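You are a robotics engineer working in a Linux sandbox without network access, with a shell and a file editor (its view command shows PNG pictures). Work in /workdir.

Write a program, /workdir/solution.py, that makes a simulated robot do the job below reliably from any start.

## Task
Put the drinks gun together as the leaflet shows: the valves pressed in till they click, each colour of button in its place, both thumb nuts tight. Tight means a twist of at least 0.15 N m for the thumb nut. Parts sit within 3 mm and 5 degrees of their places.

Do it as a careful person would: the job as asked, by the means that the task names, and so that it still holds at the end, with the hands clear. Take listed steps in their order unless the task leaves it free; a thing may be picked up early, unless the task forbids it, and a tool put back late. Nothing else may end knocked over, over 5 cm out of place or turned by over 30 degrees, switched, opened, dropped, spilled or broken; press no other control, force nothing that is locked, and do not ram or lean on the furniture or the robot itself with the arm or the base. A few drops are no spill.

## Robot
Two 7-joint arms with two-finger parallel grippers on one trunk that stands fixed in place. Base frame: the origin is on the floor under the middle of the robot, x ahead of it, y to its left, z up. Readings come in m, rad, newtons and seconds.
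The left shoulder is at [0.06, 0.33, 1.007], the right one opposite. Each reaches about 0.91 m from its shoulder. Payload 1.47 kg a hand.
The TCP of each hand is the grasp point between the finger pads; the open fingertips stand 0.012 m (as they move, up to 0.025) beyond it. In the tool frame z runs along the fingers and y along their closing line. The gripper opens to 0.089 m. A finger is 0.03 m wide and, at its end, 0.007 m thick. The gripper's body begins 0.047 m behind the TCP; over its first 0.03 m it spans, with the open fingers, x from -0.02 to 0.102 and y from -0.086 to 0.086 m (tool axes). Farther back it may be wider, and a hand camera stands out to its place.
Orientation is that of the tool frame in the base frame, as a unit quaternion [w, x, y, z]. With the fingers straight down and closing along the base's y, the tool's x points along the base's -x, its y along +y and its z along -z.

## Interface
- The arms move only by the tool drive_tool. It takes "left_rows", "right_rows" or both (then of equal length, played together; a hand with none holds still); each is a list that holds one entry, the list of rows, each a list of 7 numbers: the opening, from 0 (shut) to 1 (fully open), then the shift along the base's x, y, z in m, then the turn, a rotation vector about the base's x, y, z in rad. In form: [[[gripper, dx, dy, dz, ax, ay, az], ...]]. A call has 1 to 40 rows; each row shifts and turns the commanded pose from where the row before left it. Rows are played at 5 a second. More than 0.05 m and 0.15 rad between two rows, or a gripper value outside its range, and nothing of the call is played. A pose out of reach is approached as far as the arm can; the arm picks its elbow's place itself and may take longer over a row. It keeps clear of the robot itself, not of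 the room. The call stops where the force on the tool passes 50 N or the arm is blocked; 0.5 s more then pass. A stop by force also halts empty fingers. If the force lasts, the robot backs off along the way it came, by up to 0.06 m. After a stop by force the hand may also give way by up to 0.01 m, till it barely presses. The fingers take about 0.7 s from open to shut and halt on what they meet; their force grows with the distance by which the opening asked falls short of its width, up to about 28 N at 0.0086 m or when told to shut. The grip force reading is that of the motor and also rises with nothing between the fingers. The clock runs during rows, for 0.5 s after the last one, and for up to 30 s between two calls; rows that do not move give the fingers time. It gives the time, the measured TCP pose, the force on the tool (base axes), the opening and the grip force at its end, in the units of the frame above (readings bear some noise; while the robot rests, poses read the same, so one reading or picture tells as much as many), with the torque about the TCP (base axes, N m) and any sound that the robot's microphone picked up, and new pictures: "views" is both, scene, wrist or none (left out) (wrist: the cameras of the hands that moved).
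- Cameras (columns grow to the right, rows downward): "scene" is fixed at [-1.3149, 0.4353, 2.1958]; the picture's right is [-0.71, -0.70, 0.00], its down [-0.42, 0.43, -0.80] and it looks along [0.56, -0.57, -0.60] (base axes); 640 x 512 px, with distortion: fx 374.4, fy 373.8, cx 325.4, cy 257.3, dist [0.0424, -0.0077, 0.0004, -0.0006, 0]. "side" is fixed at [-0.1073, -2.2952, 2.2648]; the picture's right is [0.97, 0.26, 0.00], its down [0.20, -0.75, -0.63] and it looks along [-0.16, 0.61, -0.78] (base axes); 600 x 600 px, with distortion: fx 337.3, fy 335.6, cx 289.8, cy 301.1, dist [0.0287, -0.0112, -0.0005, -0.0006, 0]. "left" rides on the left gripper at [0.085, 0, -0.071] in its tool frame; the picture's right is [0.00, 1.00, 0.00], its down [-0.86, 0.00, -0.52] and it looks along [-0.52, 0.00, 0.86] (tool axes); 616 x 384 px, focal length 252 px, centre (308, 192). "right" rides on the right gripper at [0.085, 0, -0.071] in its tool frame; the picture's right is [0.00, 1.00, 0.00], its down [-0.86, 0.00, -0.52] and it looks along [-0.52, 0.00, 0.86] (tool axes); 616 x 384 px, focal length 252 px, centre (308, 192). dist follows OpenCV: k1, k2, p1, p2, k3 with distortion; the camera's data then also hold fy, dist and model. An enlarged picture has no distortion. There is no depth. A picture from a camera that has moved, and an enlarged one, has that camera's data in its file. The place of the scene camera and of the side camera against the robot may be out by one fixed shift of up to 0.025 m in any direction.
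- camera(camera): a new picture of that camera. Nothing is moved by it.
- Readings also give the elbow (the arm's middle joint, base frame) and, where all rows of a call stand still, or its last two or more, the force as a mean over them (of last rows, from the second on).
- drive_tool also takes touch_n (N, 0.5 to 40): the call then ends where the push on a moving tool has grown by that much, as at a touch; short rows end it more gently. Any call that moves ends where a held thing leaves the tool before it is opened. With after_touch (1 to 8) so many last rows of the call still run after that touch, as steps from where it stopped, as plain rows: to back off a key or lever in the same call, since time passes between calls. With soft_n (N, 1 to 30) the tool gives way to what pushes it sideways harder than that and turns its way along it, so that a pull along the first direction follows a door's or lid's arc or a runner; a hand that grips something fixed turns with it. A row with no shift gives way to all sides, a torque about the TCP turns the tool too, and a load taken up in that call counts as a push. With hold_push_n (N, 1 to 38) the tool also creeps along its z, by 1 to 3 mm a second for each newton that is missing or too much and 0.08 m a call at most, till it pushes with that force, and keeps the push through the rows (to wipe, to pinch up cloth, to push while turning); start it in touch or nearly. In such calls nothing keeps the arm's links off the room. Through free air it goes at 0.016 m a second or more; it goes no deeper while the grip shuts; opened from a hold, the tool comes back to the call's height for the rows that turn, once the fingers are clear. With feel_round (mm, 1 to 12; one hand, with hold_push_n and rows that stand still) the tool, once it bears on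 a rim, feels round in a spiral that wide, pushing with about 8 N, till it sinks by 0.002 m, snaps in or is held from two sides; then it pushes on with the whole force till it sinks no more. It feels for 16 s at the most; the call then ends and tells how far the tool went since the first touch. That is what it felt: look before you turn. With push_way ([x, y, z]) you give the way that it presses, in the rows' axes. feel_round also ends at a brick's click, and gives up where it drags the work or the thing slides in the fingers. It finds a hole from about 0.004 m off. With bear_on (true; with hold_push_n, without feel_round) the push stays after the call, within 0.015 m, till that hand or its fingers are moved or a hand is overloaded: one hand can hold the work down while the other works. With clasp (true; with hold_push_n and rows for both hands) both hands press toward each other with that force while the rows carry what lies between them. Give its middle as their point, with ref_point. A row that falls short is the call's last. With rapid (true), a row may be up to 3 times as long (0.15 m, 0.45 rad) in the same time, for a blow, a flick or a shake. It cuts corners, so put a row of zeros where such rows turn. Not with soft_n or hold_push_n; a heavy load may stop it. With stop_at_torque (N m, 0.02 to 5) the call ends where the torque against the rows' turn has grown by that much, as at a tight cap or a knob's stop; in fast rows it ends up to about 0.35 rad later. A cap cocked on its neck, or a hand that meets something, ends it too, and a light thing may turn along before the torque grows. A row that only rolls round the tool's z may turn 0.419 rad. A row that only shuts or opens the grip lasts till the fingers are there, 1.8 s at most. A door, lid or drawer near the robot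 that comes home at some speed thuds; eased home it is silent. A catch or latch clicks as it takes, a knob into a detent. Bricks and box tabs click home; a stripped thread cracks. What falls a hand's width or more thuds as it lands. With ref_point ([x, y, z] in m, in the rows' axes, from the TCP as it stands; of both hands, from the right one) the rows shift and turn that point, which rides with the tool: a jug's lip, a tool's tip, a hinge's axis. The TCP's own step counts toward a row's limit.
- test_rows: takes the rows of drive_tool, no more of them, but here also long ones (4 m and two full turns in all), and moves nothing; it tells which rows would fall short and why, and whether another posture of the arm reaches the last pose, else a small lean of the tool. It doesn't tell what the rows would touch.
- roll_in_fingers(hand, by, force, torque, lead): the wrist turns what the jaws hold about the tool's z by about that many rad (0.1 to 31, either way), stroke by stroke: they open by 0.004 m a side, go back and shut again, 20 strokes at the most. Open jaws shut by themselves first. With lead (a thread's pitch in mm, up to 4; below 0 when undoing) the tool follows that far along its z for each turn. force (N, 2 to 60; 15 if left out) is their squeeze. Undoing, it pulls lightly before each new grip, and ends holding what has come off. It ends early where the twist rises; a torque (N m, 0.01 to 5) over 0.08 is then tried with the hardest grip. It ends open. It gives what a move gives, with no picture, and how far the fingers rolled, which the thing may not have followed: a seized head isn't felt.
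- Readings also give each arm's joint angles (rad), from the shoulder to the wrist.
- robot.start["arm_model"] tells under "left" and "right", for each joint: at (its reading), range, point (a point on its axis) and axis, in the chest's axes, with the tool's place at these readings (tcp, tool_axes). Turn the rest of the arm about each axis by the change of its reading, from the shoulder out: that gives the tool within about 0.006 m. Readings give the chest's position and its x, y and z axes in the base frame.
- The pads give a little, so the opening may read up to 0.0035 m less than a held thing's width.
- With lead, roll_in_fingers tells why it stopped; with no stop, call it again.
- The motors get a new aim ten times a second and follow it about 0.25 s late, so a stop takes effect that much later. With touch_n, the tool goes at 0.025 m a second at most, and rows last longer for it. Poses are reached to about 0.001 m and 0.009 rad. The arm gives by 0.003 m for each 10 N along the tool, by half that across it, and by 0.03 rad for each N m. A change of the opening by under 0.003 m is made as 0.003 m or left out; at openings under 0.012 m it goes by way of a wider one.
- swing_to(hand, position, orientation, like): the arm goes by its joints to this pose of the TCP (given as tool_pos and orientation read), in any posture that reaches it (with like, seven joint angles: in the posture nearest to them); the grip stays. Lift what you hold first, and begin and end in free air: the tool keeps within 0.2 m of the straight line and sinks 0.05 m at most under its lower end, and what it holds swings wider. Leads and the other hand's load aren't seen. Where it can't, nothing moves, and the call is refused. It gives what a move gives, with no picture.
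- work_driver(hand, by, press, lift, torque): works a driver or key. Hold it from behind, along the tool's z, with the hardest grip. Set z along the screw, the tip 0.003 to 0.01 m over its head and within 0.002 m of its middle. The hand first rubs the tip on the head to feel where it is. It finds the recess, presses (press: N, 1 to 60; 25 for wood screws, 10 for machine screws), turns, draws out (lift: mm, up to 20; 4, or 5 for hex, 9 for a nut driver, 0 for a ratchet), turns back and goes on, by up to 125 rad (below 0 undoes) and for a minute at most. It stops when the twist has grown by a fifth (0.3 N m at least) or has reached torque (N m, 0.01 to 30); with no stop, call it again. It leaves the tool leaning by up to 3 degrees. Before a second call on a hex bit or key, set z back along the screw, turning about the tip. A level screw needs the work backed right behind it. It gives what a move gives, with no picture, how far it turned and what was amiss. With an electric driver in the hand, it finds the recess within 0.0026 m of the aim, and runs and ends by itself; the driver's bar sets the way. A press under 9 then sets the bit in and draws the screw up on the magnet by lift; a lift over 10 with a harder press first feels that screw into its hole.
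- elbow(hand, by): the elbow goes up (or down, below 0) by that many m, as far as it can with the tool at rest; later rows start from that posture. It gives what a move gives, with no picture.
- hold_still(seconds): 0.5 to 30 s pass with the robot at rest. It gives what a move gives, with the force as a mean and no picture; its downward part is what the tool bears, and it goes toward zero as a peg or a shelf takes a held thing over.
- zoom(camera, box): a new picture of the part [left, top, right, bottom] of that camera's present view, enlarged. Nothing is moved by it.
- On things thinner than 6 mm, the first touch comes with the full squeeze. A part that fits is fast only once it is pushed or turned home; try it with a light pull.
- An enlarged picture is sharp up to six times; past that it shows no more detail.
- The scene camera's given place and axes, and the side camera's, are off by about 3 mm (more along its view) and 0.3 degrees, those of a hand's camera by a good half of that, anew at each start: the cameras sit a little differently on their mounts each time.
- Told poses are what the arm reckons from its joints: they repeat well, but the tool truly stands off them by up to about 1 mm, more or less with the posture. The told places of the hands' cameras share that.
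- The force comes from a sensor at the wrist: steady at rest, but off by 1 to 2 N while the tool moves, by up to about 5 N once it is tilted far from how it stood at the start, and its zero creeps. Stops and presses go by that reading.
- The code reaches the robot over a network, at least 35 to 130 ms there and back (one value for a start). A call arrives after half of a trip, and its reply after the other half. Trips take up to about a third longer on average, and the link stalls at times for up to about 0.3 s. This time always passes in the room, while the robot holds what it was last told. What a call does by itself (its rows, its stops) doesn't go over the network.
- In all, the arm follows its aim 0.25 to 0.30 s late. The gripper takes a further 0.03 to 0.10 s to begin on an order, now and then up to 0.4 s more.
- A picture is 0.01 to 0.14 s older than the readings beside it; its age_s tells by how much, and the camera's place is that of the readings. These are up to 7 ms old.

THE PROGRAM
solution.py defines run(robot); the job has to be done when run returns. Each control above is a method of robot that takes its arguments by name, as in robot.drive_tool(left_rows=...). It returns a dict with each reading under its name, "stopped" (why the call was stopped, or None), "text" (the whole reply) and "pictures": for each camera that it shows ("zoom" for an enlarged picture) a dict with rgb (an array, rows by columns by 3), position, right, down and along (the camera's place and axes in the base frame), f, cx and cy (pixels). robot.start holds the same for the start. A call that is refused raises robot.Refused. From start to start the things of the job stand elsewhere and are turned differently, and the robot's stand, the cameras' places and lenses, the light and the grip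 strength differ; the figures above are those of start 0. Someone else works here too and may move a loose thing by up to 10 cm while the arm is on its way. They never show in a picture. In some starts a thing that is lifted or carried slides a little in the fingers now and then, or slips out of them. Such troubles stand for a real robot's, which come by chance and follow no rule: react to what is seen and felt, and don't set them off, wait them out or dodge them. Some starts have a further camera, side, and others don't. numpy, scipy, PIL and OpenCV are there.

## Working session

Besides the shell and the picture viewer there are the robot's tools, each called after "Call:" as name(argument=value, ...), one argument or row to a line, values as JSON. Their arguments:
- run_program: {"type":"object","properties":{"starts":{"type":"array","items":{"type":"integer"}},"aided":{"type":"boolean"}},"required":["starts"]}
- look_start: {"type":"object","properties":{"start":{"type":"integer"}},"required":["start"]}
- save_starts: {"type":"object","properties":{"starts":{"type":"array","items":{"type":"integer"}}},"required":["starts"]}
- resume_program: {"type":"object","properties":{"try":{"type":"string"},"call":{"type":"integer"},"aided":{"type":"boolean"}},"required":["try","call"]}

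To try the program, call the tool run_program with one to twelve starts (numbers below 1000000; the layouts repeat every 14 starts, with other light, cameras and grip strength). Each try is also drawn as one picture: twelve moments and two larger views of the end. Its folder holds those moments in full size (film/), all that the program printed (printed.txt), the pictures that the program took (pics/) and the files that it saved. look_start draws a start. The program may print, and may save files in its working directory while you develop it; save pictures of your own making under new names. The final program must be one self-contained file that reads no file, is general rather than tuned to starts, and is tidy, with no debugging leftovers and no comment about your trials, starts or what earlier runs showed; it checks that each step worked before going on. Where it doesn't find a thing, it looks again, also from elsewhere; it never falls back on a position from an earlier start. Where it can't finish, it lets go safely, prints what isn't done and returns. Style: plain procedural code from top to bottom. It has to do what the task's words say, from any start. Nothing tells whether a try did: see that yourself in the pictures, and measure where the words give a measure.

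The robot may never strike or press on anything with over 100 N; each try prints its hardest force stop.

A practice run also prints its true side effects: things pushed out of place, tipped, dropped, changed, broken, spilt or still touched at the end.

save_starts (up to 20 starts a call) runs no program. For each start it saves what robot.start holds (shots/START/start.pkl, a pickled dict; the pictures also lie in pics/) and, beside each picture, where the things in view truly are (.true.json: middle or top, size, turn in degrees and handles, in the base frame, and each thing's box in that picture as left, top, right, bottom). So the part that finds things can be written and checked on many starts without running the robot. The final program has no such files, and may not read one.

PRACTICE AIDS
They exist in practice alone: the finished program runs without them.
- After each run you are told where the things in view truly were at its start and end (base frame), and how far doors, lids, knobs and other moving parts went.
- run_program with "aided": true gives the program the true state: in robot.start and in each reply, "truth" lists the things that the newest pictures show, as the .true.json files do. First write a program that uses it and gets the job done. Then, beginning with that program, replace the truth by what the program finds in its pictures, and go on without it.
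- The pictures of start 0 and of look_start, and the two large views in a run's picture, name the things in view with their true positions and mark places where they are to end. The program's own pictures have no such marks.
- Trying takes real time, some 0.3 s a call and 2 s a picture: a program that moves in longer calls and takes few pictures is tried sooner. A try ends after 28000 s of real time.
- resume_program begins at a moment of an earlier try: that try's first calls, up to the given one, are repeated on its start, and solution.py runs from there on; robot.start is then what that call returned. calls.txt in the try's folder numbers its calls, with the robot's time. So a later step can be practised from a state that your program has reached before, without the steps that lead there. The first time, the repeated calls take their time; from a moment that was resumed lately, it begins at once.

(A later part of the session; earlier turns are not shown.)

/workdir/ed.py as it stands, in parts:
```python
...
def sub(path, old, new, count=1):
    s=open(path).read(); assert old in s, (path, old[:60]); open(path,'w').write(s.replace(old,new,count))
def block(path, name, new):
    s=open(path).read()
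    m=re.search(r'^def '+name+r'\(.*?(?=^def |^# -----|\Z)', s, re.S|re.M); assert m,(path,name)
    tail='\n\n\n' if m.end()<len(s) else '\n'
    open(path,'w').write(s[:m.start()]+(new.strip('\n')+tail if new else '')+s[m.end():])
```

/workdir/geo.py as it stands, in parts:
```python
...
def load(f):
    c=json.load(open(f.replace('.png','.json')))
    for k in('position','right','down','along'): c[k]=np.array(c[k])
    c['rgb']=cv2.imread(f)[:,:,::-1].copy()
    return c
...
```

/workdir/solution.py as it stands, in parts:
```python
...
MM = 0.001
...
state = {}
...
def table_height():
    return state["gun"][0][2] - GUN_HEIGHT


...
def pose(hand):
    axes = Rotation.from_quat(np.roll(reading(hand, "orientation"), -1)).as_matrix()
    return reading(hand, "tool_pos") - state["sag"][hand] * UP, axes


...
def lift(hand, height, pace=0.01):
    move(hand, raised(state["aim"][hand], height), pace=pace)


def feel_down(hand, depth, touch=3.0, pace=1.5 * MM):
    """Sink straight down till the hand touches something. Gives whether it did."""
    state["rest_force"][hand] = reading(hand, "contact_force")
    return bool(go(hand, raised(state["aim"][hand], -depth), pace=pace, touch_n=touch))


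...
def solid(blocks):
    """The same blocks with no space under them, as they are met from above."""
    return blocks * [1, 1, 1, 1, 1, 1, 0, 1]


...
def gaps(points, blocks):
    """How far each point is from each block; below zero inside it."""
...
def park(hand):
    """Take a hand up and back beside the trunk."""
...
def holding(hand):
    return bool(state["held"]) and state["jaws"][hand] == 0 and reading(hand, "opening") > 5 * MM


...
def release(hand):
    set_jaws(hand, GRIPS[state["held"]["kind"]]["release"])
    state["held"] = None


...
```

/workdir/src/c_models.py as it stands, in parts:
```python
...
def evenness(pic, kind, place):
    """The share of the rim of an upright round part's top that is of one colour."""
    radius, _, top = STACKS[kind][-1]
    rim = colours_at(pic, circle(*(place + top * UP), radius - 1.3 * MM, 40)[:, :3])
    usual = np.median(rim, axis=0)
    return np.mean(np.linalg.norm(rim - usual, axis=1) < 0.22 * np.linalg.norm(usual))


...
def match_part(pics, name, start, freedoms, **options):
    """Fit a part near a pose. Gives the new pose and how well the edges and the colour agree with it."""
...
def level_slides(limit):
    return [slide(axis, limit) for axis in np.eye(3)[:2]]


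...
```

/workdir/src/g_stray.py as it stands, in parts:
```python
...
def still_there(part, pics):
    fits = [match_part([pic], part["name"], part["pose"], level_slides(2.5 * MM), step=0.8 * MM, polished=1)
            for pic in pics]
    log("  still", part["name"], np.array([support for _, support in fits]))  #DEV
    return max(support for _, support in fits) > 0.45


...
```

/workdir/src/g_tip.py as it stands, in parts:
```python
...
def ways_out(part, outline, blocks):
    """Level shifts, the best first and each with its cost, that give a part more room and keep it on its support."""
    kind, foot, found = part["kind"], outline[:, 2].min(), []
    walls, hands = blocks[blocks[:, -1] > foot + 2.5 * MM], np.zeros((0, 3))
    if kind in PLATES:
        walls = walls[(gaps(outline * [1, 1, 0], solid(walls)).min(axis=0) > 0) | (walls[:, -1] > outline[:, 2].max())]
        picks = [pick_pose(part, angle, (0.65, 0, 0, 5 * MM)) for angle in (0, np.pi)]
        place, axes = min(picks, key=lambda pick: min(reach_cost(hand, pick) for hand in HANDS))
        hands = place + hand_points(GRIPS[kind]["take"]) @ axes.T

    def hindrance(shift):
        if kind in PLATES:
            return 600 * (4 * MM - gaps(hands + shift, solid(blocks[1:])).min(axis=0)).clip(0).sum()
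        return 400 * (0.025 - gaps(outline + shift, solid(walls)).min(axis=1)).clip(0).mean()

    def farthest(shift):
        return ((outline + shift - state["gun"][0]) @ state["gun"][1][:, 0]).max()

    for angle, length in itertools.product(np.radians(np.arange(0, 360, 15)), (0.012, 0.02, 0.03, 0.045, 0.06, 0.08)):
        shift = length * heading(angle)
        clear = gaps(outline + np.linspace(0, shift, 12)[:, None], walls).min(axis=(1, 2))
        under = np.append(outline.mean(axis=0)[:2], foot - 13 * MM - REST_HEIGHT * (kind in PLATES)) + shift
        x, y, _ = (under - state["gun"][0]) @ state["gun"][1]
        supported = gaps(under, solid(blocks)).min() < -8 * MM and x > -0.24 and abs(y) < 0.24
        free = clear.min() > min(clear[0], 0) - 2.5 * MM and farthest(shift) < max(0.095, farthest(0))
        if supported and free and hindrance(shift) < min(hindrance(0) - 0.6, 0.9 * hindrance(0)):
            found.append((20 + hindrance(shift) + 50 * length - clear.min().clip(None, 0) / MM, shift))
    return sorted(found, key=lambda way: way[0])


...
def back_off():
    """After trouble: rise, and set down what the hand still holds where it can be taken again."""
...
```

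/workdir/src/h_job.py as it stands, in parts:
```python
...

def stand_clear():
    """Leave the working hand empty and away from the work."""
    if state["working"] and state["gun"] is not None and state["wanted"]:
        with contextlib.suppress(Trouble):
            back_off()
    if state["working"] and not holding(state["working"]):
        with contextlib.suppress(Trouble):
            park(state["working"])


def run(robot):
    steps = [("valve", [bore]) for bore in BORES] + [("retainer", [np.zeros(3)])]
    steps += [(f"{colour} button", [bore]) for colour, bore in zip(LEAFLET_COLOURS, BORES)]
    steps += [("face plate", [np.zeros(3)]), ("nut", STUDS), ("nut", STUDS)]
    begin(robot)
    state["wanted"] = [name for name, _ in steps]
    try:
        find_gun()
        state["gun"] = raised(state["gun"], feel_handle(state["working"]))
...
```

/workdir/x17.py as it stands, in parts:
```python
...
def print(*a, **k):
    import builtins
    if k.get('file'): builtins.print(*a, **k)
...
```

View /workdir/runs/033_start48/film.png

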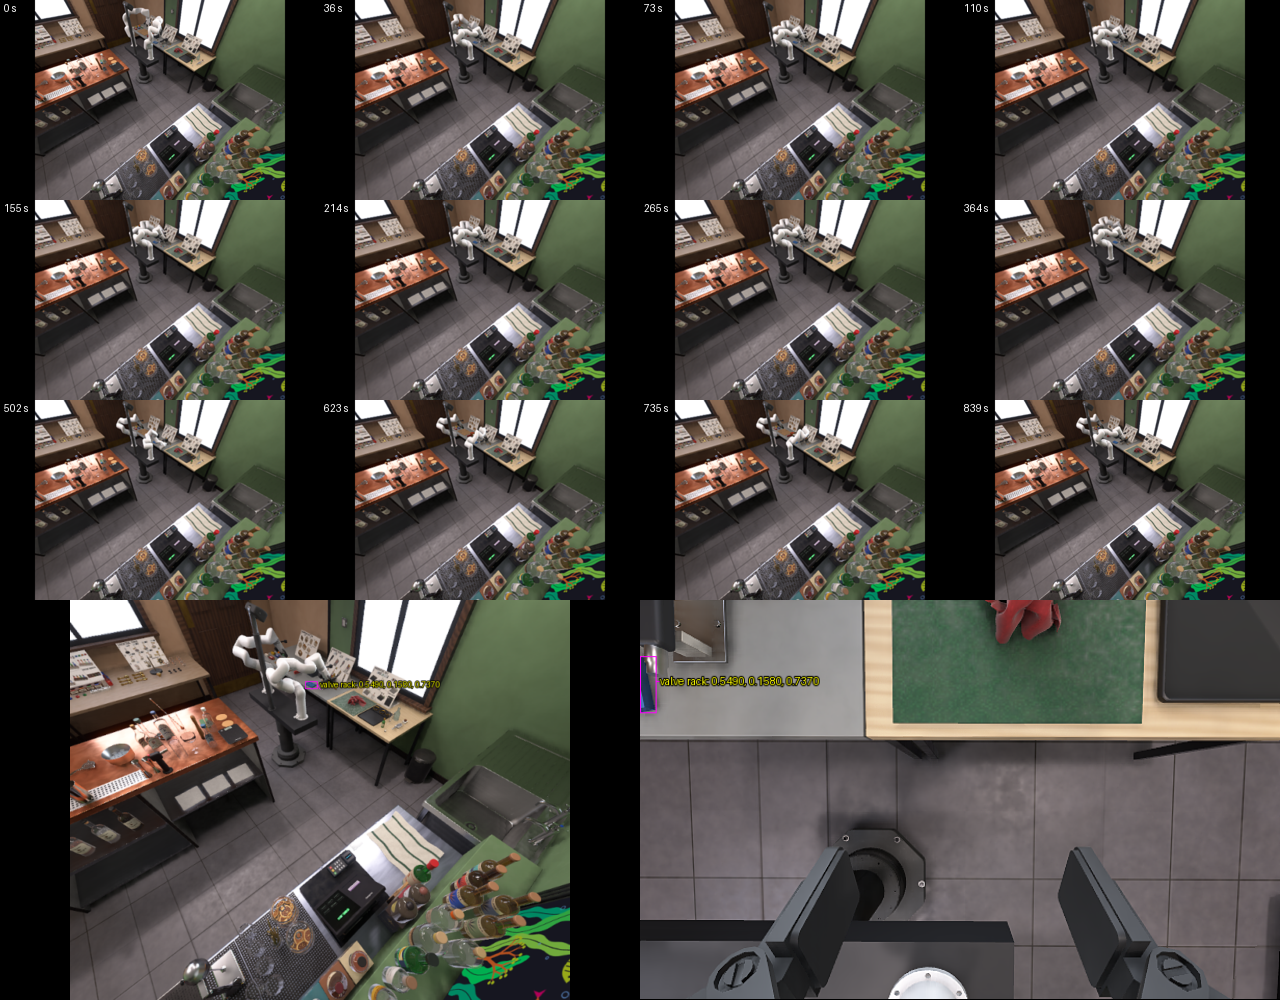

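```bash
cd /workdir; for r in runs/033_start*; do echo "== $r clicks: $(grep -c 'pressed True' $r/log.txt) noclick: $(grep -c 'pressed False' $r/log.txt)"; grep -E 'pressed' $r/log.txt | awk '{printf "%s ", $4}'; echo; grep -E 'stroke ' $r/log.txt | awk '{printf "%s/%s ", $3, substr($4,1,1)}'; echo; grep -E 'TROUBLE|REGRIP|SWEEP' $r/log.txt | cut -c1-110; grep -iE 'thud|crack' $r/log.txt | cut -c1-60; done
```

```text
== runs/033_start40 clicks: 6 noclick: 0
-0.129 -0.529 -0.629 -0.429 -0.629 -0.529 
0.22/T 0.22/T 0.22/T 0.22/F 0.22/T 0.22/T 0.22/T 
[140] TROUBLE valve it would not go into its place
== runs/033_start41 clicks: 6 noclick: 0
0.871 0.571 0.771 0.471 -0.229 0.171 
0.22/F 0.22/T 0.22/T 0.22/T 0.22/T 0.22/T 0.22/T 
[331] TROUBLE yellow button it is no longer where it was seen
== runs/033_start42 clicks: 6 noclick: 0
0.471 0.271 0.371 0.071 0.071 -0.129 
0.22/T 0.22/T 0.22/T 0.22/F 0.22/T 0.22/T 0.22/T 
[352] TROUBLE blue button it is no longer where it was seen
== runs/033_start43 clicks: 6 noclick: 0
-0.029 -0.029 0.071 0.171 0.071 -0.529 
0.22/T 0.22/T 0.22/T 0.22/F 0.22/T 0.22/T 0.22/T 
== runs/033_start44 clicks: 6 noclick: 0
-0.229 -0.629 -0.429 -0.529 -0.829 -0.629 
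0.22/T 0.22/T 0.22/T 0.22/T 0.22/T 0.22/T 
== runs/033_start45 clicks: 6 noclick: 0
-0.329 -0.729 -0.429 -0.629 -0.529 -0.729 
0.22/T 0.22/T 0.22/T 0.22/T 0.22/T 0.22/T 
[412] TROUBLE nut it is no longer where it was seen
== runs/033_start46 clicks: 6 noclick: 0
0.471 0.571 -0.229 -0.329 -0.529 -0.629 
0.22/T 0.22/T 0.22/T 0.22/F 0.22/T 0.22/T 0.22/T 
[237] TROUBLE red button it is no longer where it was seen
[490] TROUBLE nut the part slipped out of the fingers
[522] REGRIP nut left 1.308 yaw -1.661 tilt 0.0 1.192 axis [ 0.93 -0.   -0.37] 2 0.023 0.036
== runs/033_start47 clicks: 6 noclick: 0
0.171 -0.029 -0.229 -0.229 -0.329 -0.429 
0.22/F 0.22/F 0.22/T 0.22/T 0.22/T 0.22/F 0.22/T 0.22/T 0.22/T 
[339] REGRIP blue button right 1.713 yaw 4.817 tilt 0.0 0.0 axis [ 0.  0. -1.] 2 0.016 0.029
== runs/033_start48 clicks: 6 noclick: 0
0.271 0.371 -0.029 -0.029 -0.629 -0.429 
0.22/T 0.22/T 0.22/T 0.22/T 0.22/T 0.22/T 
[313] TROUBLE orange button the part slipped out of the fingers
[344] REGRIP orange button right 12.731 yaw 1.803 tilt 0.0 -0.086 axis [-1.   -0.    0.09] 2 0.019 0.032
[377] REGRIP orange button right 4.512 yaw 0.253 tilt 1.2 -0.35 axis [-0.43  0.   -0.9 ] 2 0.016 0.029
== runs/033_start49 clicks: 6 noclick: 0
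-0.329 -1.029 -0.529 -0.729 -0.629 -0.813 
0.22/F 0.22/F 0.22/T 0.22/T 0.22/T 0.22/F 0.22/T 0.22/T 0.22/T 
== runs/033_start50 clicks: 6 noclick: 0
-0.029 -0.329 -0.429 -0.729 -0.229 -0.429 
0.22/T 0.22/T 0.22/T 0.22/T 0.22/T 0.22/T 
[283] TROUBLE yellow button it is no longer where it was seen
[419] TROUBLE face plate the part slipped out of the fingers
== runs/033_start51 clicks: 6 noclick: 0
0.171 0.271 0.271 0.071 -0.229 -0.429 
0.22/F 0.22/T 0.22/T 0.22/T 0.22/F 0.22/T 0.22/T 0.22/T 
[45] TROUBLE valve the part slipped out of the fingers
[73] REGRIP valve left 18.475 yaw 6.5 tilt 0.0 0.015 axis [ 1.   -0.    0.01] 2 0.014 0.027
[94] REGRIP valve left 6.392 yaw 0.619 tilt 1.2 -0.35 axis [-0.42 -0.   -0.91] 2 0.01 0.023
[45]   drive l 11  t 52.1 [759.6  40.1 890.7] F [-0.1, 0.1, 
```

```bash
cd /workdir && python3 - <<'EOF'
import glob,pickle,cv2,numpy as np
ims=[]
for r in sorted(glob.glob('runs/033_start*')):
    f=sorted(glob.glob(r+'/p0*.pkl'))[-1]
    d=pickle.load(open(f,'rb'))
    im=cv2.imdecode(d['png'],1)[...,::-1]
    h,w=im.shape[:2]
    im=np.ascontiguousarray(cv2.resize(im[:,w//2-h//2:w//2+h//2],(330,330),interpolation=cv2.INTER_AREA))
    cv2.putText(im,r[-2:],(5,22),0,0.8,(0,255,255),2)
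    ims.append(im)
cv2.imwrite('pics/ends33.png',np.vstack([np.hstack(ims[i:i+4]) for i in (0,4,8)]))
EOF
ls shots | tr '\n' ' '; ls shots/3/pics; cat shots/3/pics/*left*.true.json | head -c 1500; ls pics | tr '\n' ' '
```

```text
0 1 10 11 12 13 2 3 4 5 6 7 8 9 000_left.json
000_left.png
000_left.true.json
000_right.json
000_right.png
000_right.true.json
000_scene.json
000_scene.png
000_scene.true.json
000_side.json
000_side.png
000_side.true.json
{"time_s": 0.0, "things": [{"name": "red button", "centre": [0.583, -0.043, 0.738], "size": [0.019, 0.018, 0.017], "yaw": -66.0, "tilt": 0, "foot_top_z": [0.73, 0.747], "box": [175, 185, 188, 196]}, {"name": "yellow button", "centre": [0.51, -0.148, 0.738], "size": [0.019, 0.018, 0.017], "yaw": -100.0, "tilt": 0, "foot_top_z": [0.73, 0.747], "box": [106, 150, 122, 162]}, {"name": "green button", "centre": [0.653, -0.144, 0.738], "size": [0.019, 0.018, 0.017], "yaw": -87.0, "tilt": 0, "foot_top_z": [0.73, 0.747], "box": [136, 213, 149, 224]}, {"name": "orange button", "centre": [0.55, -0.12, 0.738], "size": [0.019, 0.018, 0.017], "yaw": -106.0, "tilt": 0, "foot_top_z": [0.73, 0.747], "box": [130, 170, 144, 182]}, {"name": "white button", "centre": [0.673, -0.041, 0.738], "size": [0.019, 0.018, 0.017], "yaw": -73.0, "tilt": 0, "foot_top_z": [0.73, 0.747], "box": [188, 221, 196, 232]}, {"name": "blue button", "centre": [0.601, -0.137, 0.738], "size": [0.019, 0.018, 0.017], "yaw": -106.0, "tilt": 0, "foot_top_z": [0.73, 0.747], "box": [131, 193, 144, 204]}, {"name": "retainer plate", "centre": [0.783, 0.126, 0.744], "size": [0.054, 0.124, 0.005], "yaw": -82.0, "tilt": 0, "foot_top_z": [0.742, 0.747], "box": [256, 243, 289, 283]}, {"name": "face plate", "centre": [0.772, -0.093, 0.747], "size": [0.054, 0.124, 0.01], "yaw": -98.0,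 "tilt": 0, "foot_top_z": [0.742, 0.752], "box": [162, 240, 183, 265]}, {"name": "valve cartridge", "centre": [0.626, 0.238, 0.749], "size": [0.014, 0.014ends33.png m.png m1.png m14.png m19.png m2.png m3.png ov0.png ov12.png ov4.png ov8.png 
```

View /workdir/pics/ends33.png

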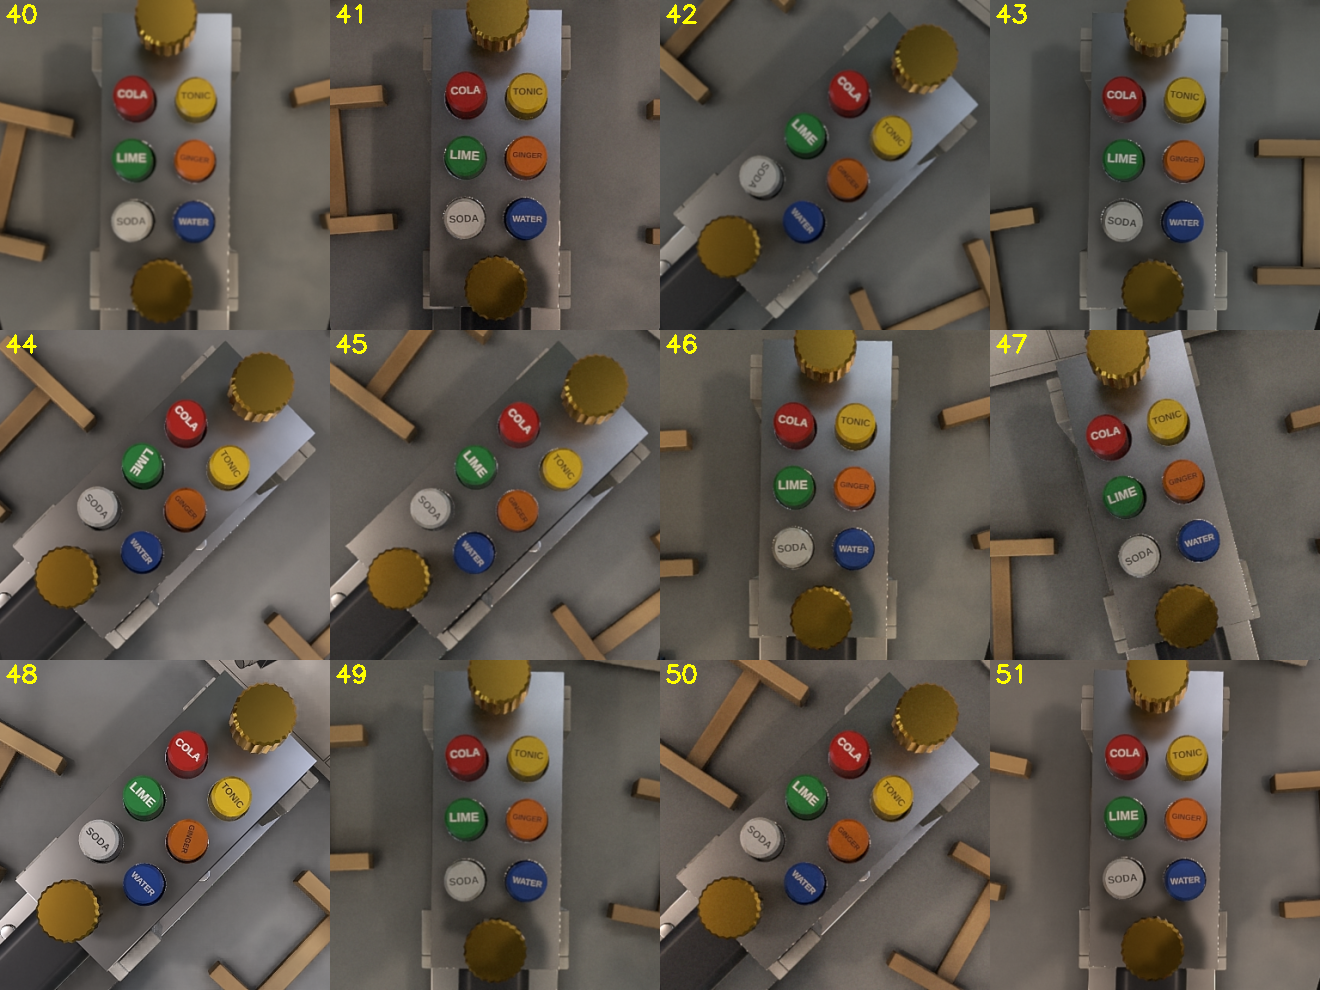

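```bash
cd /workdir && python3 - <<'EOF'
import glob,pickle,cv2,numpy as np
ims=[]
for r in sorted(glob.glob('runs/033_start*')):
    for f in sorted(glob.glob(r+'/p0*.pkl'))[:4]:
        d=pickle.load(open(f,'rb'))
        if d['f']<300: break
    im=cv2.imdecode(d['png'],1)[...,::-1]
    im=np.ascontiguousarray(im)
    cv2.putText(im,r[-2:],(5,22),0,0.8,(0,255,255),2)
    ims.append(cv2.resize(im,(616,384)))
cv2.imwrite('pics/first33.png',np.vstack([np.hstack(ims[i:i+3]) for i in (0,3,6,9)]))
EOF
grep -il leaflet shots/*/pics/*.true.json | head -3; ls runs | head -20 | tr '\n' ' '; grep -l -i leaflet x*.py t*.py
```

```text
002_start0 003_start0 004_start0 005_start0 006_start0 007_start1 007_start10 007_start11 007_start13 007_start2 007_start3 007_start4 007_start5 007_start6 007_start7 007_start8 007_start9 008_start0 009_start0 010_start0 x13.py
x14.py
x17.py
x6.py
t16.py
t9.py
```

View /workdir/pics/first33.png

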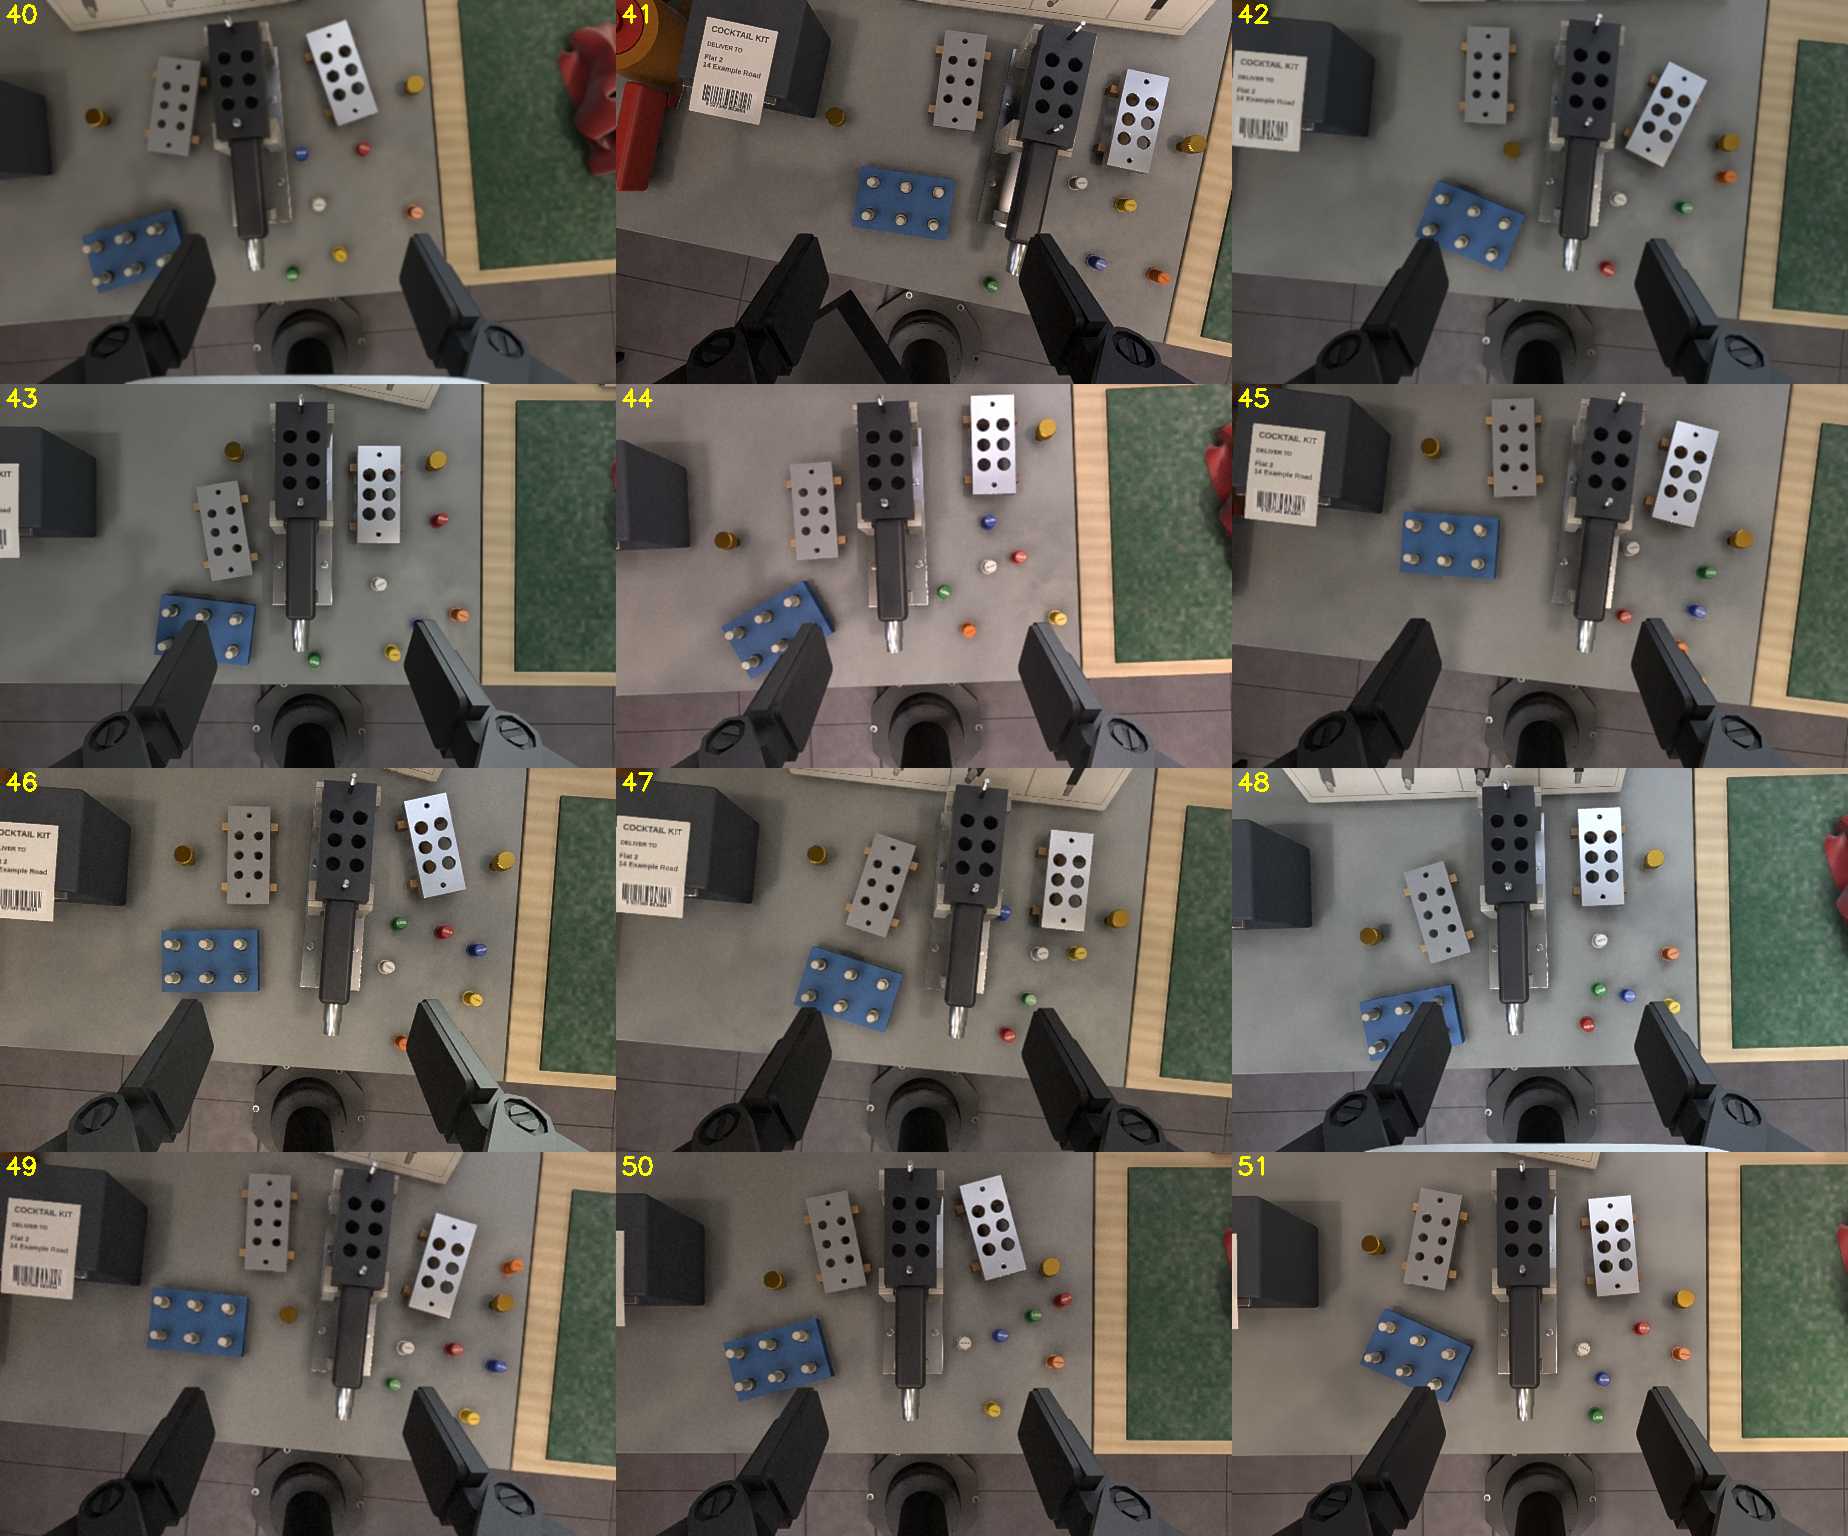

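```bash
cd /workdir && ls runs/007_start1 runs/007_start1/pics | tr '\n' ' '; echo; ls -d runs/007* | wc -l; cat runs/007_start1/printed.txt | head -20; grep -n -i -B1 -A8 leaflet x6.py | head -60
```

```text
runs/007_start1: calls.txt data.pkl film.png printed.txt solution.py 
12
8-    spots={'red':([0.535,-0.042],0.0),'yellow':([0.514,-0.13],0.3),'green':([0.626,-0.137],0.3),'orange':([0.672,-0.19],0.3),'white':([0.63,-0.049],0.7),'blue':([0.564,-0.119],0.3)}
9:    for i,c in enumerate(LEAFLET_COLOURS):
10-        V,yaw=spots[c]; T=0.66
11-        held=take_round(h,'button',np.array(V+[0.73]),yaw,T,0.008,0.001,0.016)
12-        A=leaning(0.75,T); B=G+BORES[i]+0.0155*UP; P=(B-A@held,A)
13-        if go(h,(pose(h)[0]*[1,1,0]+[0,0,0.87],pose(h)[1]),up(P,0.02),up(P,0.008)): look(h); continue
14-        settle_at(h,*up(P,0.004)); look(h,B+0.01*UP,0.06)
15-        state['rest_force'][h]=reading(h,'contact_force')
16-        go(h,up(P,-0.013),pace=0.001,touch_n=3); log('depth',(pose(h)[0]-P[0])*1000)
17-        for F in (4,8,12) if i else (4,8,12,16,20):ls: cannot access 'runs/007_start1/pics': No such file or directory
```

```bash
cd /workdir && cat runs/007_start1/solution.py | tail -50; python3 - <<'EOF'
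import pickle
d=pickle.load(open('/workdir/runs/007_start1/data.pkl','rb'))
print(type(d), len(d))
it=d.items() if isinstance(d,dict) else enumerate(d)
for k,v in it:
    print(k, type(v), (list(v.keys()) if isinstance(v,dict) else (len(v) if hasattr(v,'__len__') else v)))
EOF
```

```text
    cam=np.array(P)-R@ray*dist
    return move(h,cam-R@CP,R,**k)
def things(name,r=None):
    return [t for t in (r or S['robot'].start)['truth'] if t['name']==name]
def TR(yaw,tilt):
    f=np.array([np.cos(yaw),np.sin(yaw),0]); up=np.array([0,0,1.])
    z=np.sin(tilt)*f-np.cos(tilt)*up; x=np.cos(tilt)*f+np.sin(tilt)*up
    return np.column_stack([x,np.cross(z,x),z])
def flip(h):
    g=float(min(1,S['g'][h]))
    r=call('drive_tool',**{h+'_rows':[[[g,0,0,0,0,0,np.pi/8*(1 if h=='left' else -1)]]*8]})
def cam_to(h,P,dist,R,**k):
    cam=np.array(P)-R@CA*dist
    return move(h,cam-R@CP,R,extra=2,**k)
def grip(h,w):
    S['g'][h]=w/0.0887
    r=call('drive_tool',**{h+'_rows':[[[float(min(1,S['g'][h])),0,0,0,0,0,0]]*2]})
    return r
SH={'left':np.array([0.06,0.33,1.007]),'right':np.array([0.06,-0.33,1.007])}
def run(robot):
    init(robot)
    D={}
    def keep(n,p,h):
        p=dict(p); p['tcp'],p['R']=pose(h); p['open']=S['r'][h+'_opening']; D[n]=p
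    tr={}
    for t in robot.start['truth']: tr.setdefault(t['name'],[]).append(t)
    V=np.mean([t['centre'] for t in tr['valve cartridge']],0)
    A=np.array(tr['retainer plate'][0]['centre']); B=np.array(tr['face plate'][0]['centre'])
    odd=V[1]>0.4
    yaw=0.82 if odd else 0
    G=np.array([0.55,0.53,0.802]) if odd else np.array([0.755,0.015,0.802])
    f=np.array([np.cos(yaw),np.sin(yaw),0]); l=np.array([-f[1],f[0],0])
    move('left',[0.38,0.40,1.05]); move('right',[0.38,-0.40,1.05])
    flip('left'); flip('right')
    for h in (['left'] if odd else ['left','right']):
        s=1 if h=='left' else -1
        C=G-0.1*f+0.05*s*l; C[2]=0.73
        cam_to(h,C,0.34,TR(yaw,0.6))
        keep(h+'_survey',call('camera',camera=h)['pictures'][h],h)
        keep(h+'_fingers',call('zoom',camera=h,box=[154,190,462,382])['pictures']['zoom'],h)
        if h=='left':
            cam_to(h,G+0.2*f-0.08*l,0.36,TR(yaw,1.2))
            keep(h+'_leaflet',zoom_at(h,G+0.2*f-0.08*l,2.5),h)
        cam_to(h,G,0.19,TR(yaw,0.65))
        keep(h+'_gun',zoom_at(h,G,2.0),h)
        keep(h+'_gunwide',call('camera',camera=h)['pictures'][h],h)
        move(h,pose(h)[0]+[0,0,0.08])
        move(h,[0.38,0.4*s,1.05],TR(0,0.4))
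    D['truth']=robot.start['truth']
    pickle.dump(D,open('data.pkl','wb'))
<class 'dict'> 10
left_survey <class 'dict'> ['position', 'right', 'down', 'along', 'f', 'cx', 'cy', 'age_s', 'rgb', 'tcp', 'R', 'open']
left_fingers <class 'dict'> ['position', 'right', 'down', 'along', 'f', 'cx', 'cy', 'age_s', 'rgb', 'tcp', 'R', 'open']
left_leaflet <class 'dict'> ['position', 'right', 'down', 'along', 'f', 'cx', 'cy', 'age_s', 'rgb', 'tcp', 'R', 'open']
left_gun <class 'dict'> ['position', 'right', 'down', 'along', 'f', 'cx', 'cy', 'age_s', 'rgb', 'tcp', 'R', 'open']
left_gunwide <class 'dict'> ['position', 'right', 'down', 'along', 'f', 'cx', 'cy', 'age_s', 'rgb', 'tcp', 'R', 'open']
right_survey <class 'dict'> ['position', 'right', 'down', 'along', 'f', 'cx', 'cy', 'age_s', 'rgb', 'tcp', 'R', 'open']
right_fingers <class 'dict'> ['position', 'right', 'down', 'along', 'f', 'cx', 'cy', 'age_s', 'rgb', 'tcp', 'R', 'open']
right_gun <class 'dict'> ['position', 'right', 'down', 'along', 'f', 'cx', 'cy', 'age_s', 'rgb', 'tcp', 'R', 'open']
right_gunwide <class 'dict'> ['position', 'right', 'down', 'along', 'f', 'cx', 'cy', 'age_s', 'rgb', 'tcp', 'R', 'open']
truth <class 'list'> 16
```

```bash
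cd /workdir && python3 - <<'EOF'
import pickle,glob,cv2,numpy as np
ims=[]
for r in sorted(glob.glob('runs/007_start*'),key=lambda s:int(s.split('start')[1])):
    d=pickle.load(open(r+'/data.pkl','rb'))
    im=np.ascontiguousarray(np.asarray(d['left_leaflet']['rgb'])[...,::-1])
    im=cv2.resize(im,(616,384),interpolation=cv2.INTER_AREA)
    cv2.putText(im,r.split('start')[1],(5,22),0,0.8,(0,255,255),2); ims.append(im)
cv2.imwrite('pics/leaf.png',np.vstack([np.hstack(ims[i:i+3]) for i in (0,3,6,9)]))
EOF
```

```text
(no output)
```

View /workdir/pics/leaf.png

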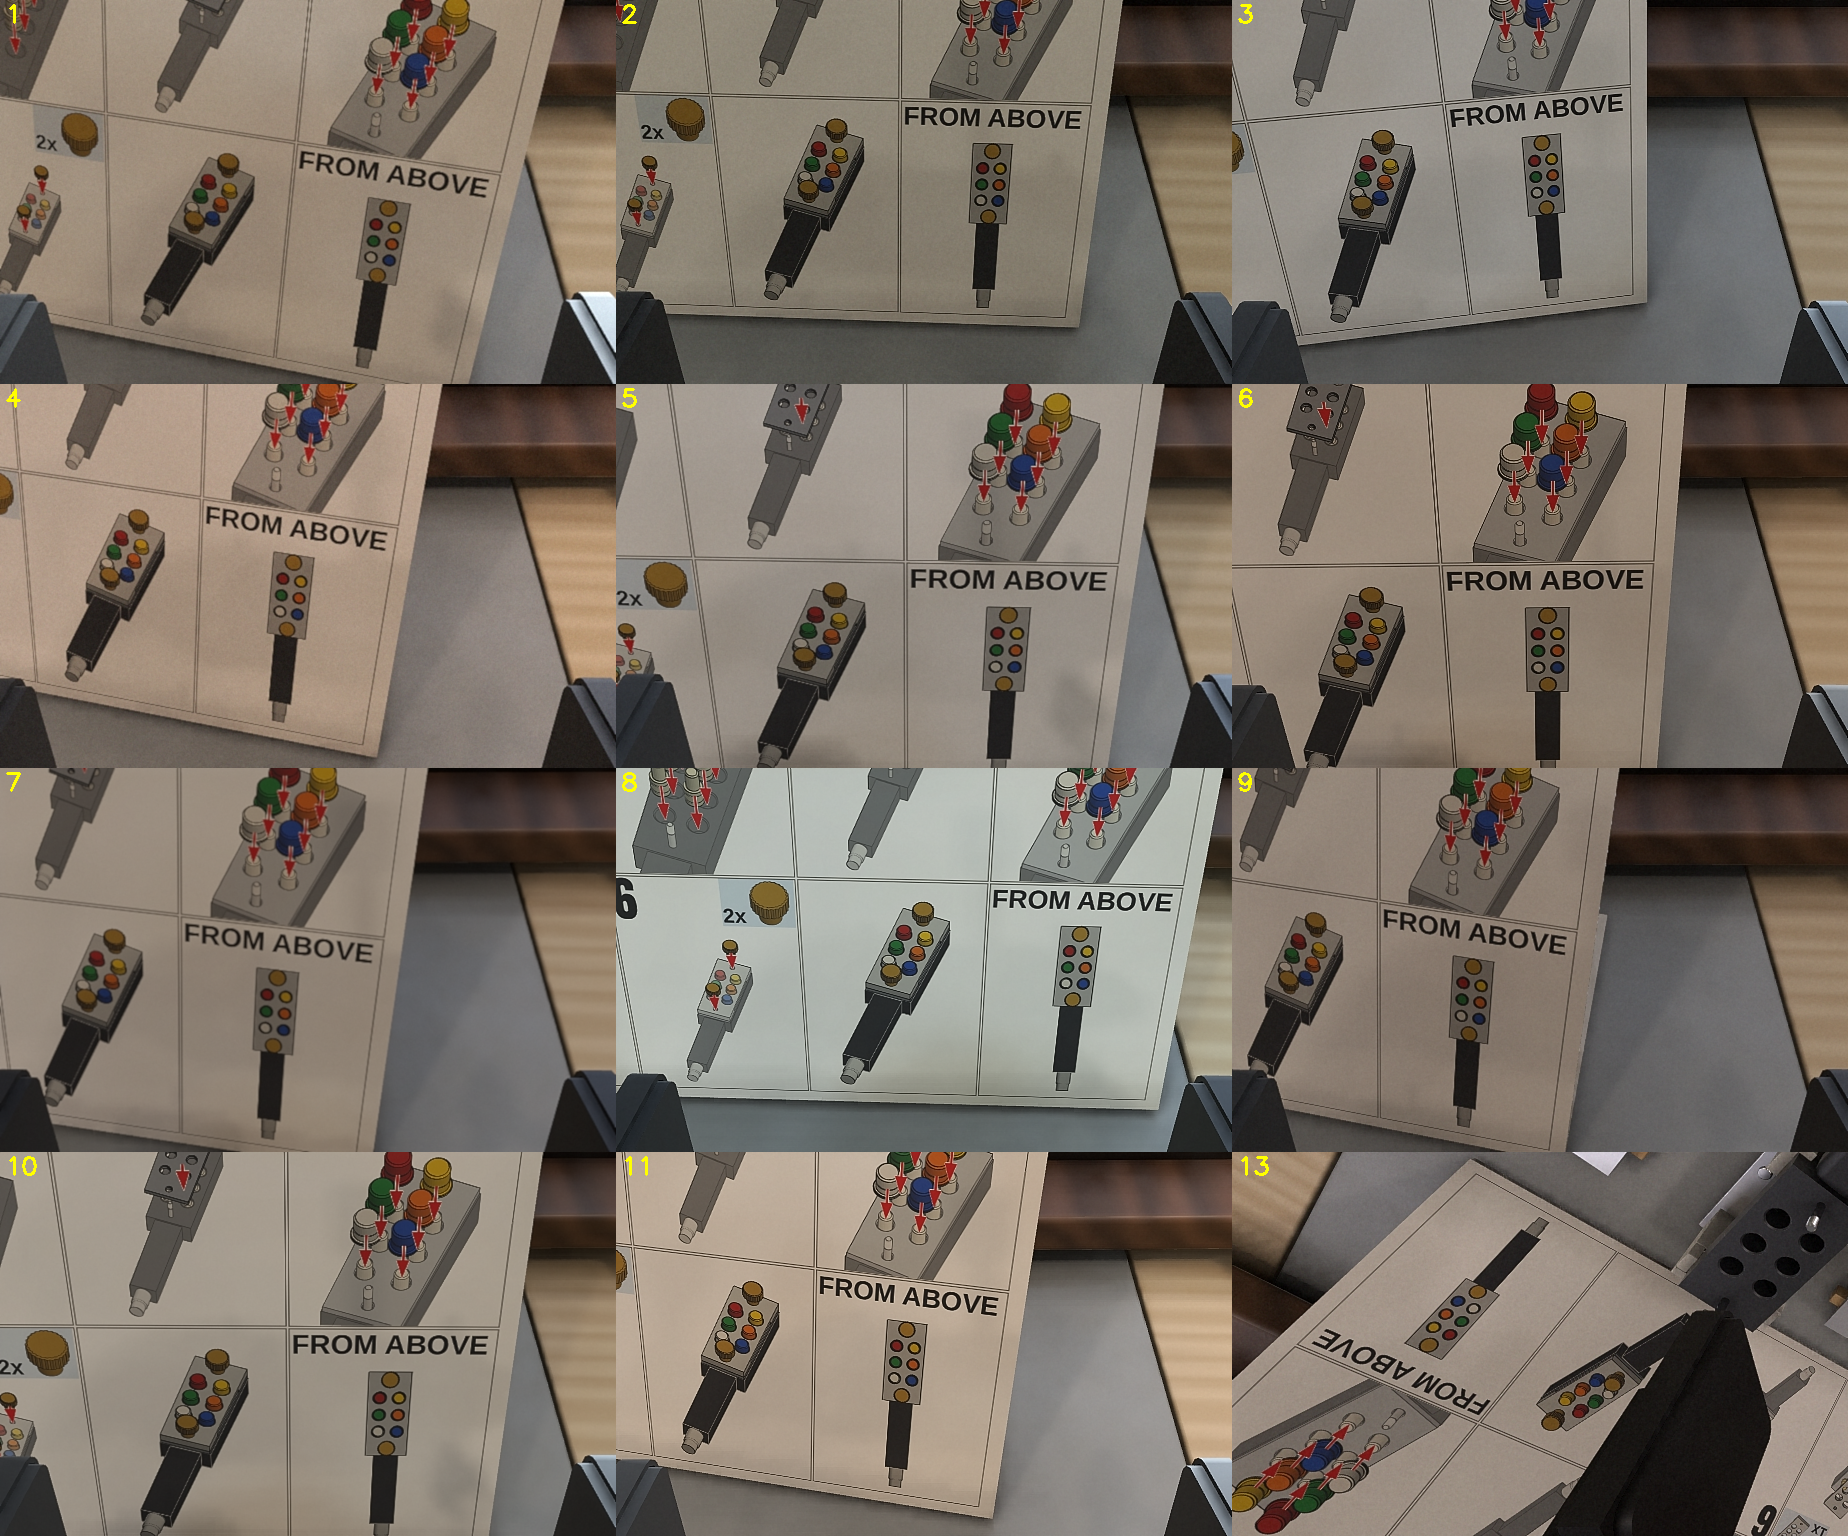

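```bash
cd /workdir && python3 - <<'EOF'
from ed import sub, block
sub('src/g_stray.py','''    fits = [match_part([pic], part["name"], part["pose"], level_slides(2.5 * MM), step=0.8 * MM, polished=1)
            for pic in pics]
''','''    fits = [match_part([pic], part["name"], part["pose"], level_slides(2.5 * MM), step=0.8 * MM, polished=1)
            for pic in pics]
''')
sub('src/g_stray.py','return max(support for _, support in fits) > 0.45','return any(support > 0.45 for _, support in fits)')
sub('src/g_tip.py','gaps(outline + shift, solid(walls)).min(axis=1))','gaps(outline + shift, solid(walls)).min(axis=1, initial=1.0))')
sub('src/g_tip.py','walls).min(axis=(1, 2))\n        under','walls).min(axis=(1, 2), initial=1.0)\n        under')
block('src/h_job.py','stand_clear','''
def stand_clear():
    """Leave the working hand empty and away from the work."""
    hand = state["working"]
    if hand is None:
        return
    with contextlib.suppress(Trouble):
        if state["gun"] is not None and state["wanted"]:
            back_off()
    with contextlib.suppress(Trouble):
        if holding(hand):
            feel_down(hand, pose(hand)[0][2] - table_height(), touch=4.0, pace=4 * MM)
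            release(hand)
            lift(hand, 0.045)
    with contextlib.suppress(Trouble):
        if not holding(hand):
            park(hand)
''')
sub('src/c_models.py','''    return np.mean(np.linalg.norm(rim''','''    return np.mean(np.linalg.norm(rim''')
EOF
awk 'length>120 && !/#DEV/ {print FILENAME": "FNR}' src/*.py; python3 build.py final && cp solution.py final_v1.py && grep -nE '#|open\(|pickle|truth|log\(' solution.py | grep -v -- '-----'; tail -48 solution.py; md5sum solution.py
```

```text
19:# The hand and its camera, in the tool frame.
27:# The kit. Round parts are stacks of (radius, bottom, top). The gun's frame has its origin in
28:# the middle of its top face, x from the handle to the far stud and y to the left.
31:GUN_BLOCKS = np.array([  # middle x and y, half length and width, top, bottom
39:RINGS = {"valve": np.array([[6.0, 0], [7, 5], [7, 11]]) * MM,  # further circles that show: radius, height
45:REST_BLOCKS = np.array([[38, 5, 39, 12], [-38, 5, 39, 12], [0, 38, 5, 4]]) * MM  # middle x, half length and width, top
50:TINTS = {  # hue and its spread, least and most saturation, brightness in the shade; all against the table's grey
59:# How each part is held: how high over its foot the pads' lowest corners lie and how far behind
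60:# its middle, its width there, and the openings for taking it and for letting it go.
66:# How each part goes in, as heights over its seat: where it first meets the gun, how far down the fingers
67:# take it, where it is well in and where it will do on a second go; then the pushes (N) that it may need.
77:# Where the cameras look the table over: x and y of the place under the camera, its height, and the
78:# y and the span of the picture's middle. The last two of the usual views look under the gun.
454:    now, old = (np.log(cv2.GaussianBlur(greyed(each), (0, 0), 1.0) + 0.15) for each in (pic, before))
            elif kind == "nut":
                tighten(plan)
            else:
                lift(plan["hand"], 0.03)
            check_seated(name, plan)
            state["wanted"].remove(name)
            return
        except Trouble as trouble:
            print(f"{name}: {trouble}")
            del state["built"][count:]
            state["seen_from"] = None
    raise Trouble(f"the {name} could not be fitted")


def stand_clear():
    """Leave the working hand empty and away from the work."""
    hand = state["working"]
    if hand is None:
        return
    with contextlib.suppress(Trouble):
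        if state["gun"] is not None and state["wanted"]:
            back_off()
    with contextlib.suppress(Trouble):
        if holding(hand):
            feel_down(hand, pose(hand)[0][2] - table_height(), touch=4.0, pace=4 * MM)
            release(hand)
            lift(hand, 0.045)
    with contextlib.suppress(Trouble):
        if not holding(hand):
            park(hand)


def run(robot):
    steps = [("valve", [bore]) for bore in BORES] + [("retainer", [np.zeros(3)])]
    steps += [(f"{colour} button", [bore]) for colour, bore in zip(LEAFLET_COLOURS, BORES)]
    steps += [("face plate", [np.zeros(3)]), ("nut", STUDS), ("nut", STUDS)]
    begin(robot)
    state["wanted"] = [name for name, _ in steps]
    try:
        find_gun()
        state["gun"] = raised(state["gun"], feel_handle(state["working"]))
        survey_kit()
        for name, places in steps:
            install(name, places)
        print("The drinks gun is put together.")
    except Trouble as trouble:
        print(f"Stopped: {trouble}. Not done: {', '.join(state['wanted'])}.")
    stand_clear()
c70ad81f322c47139c5a486085999e37  solution.py
```

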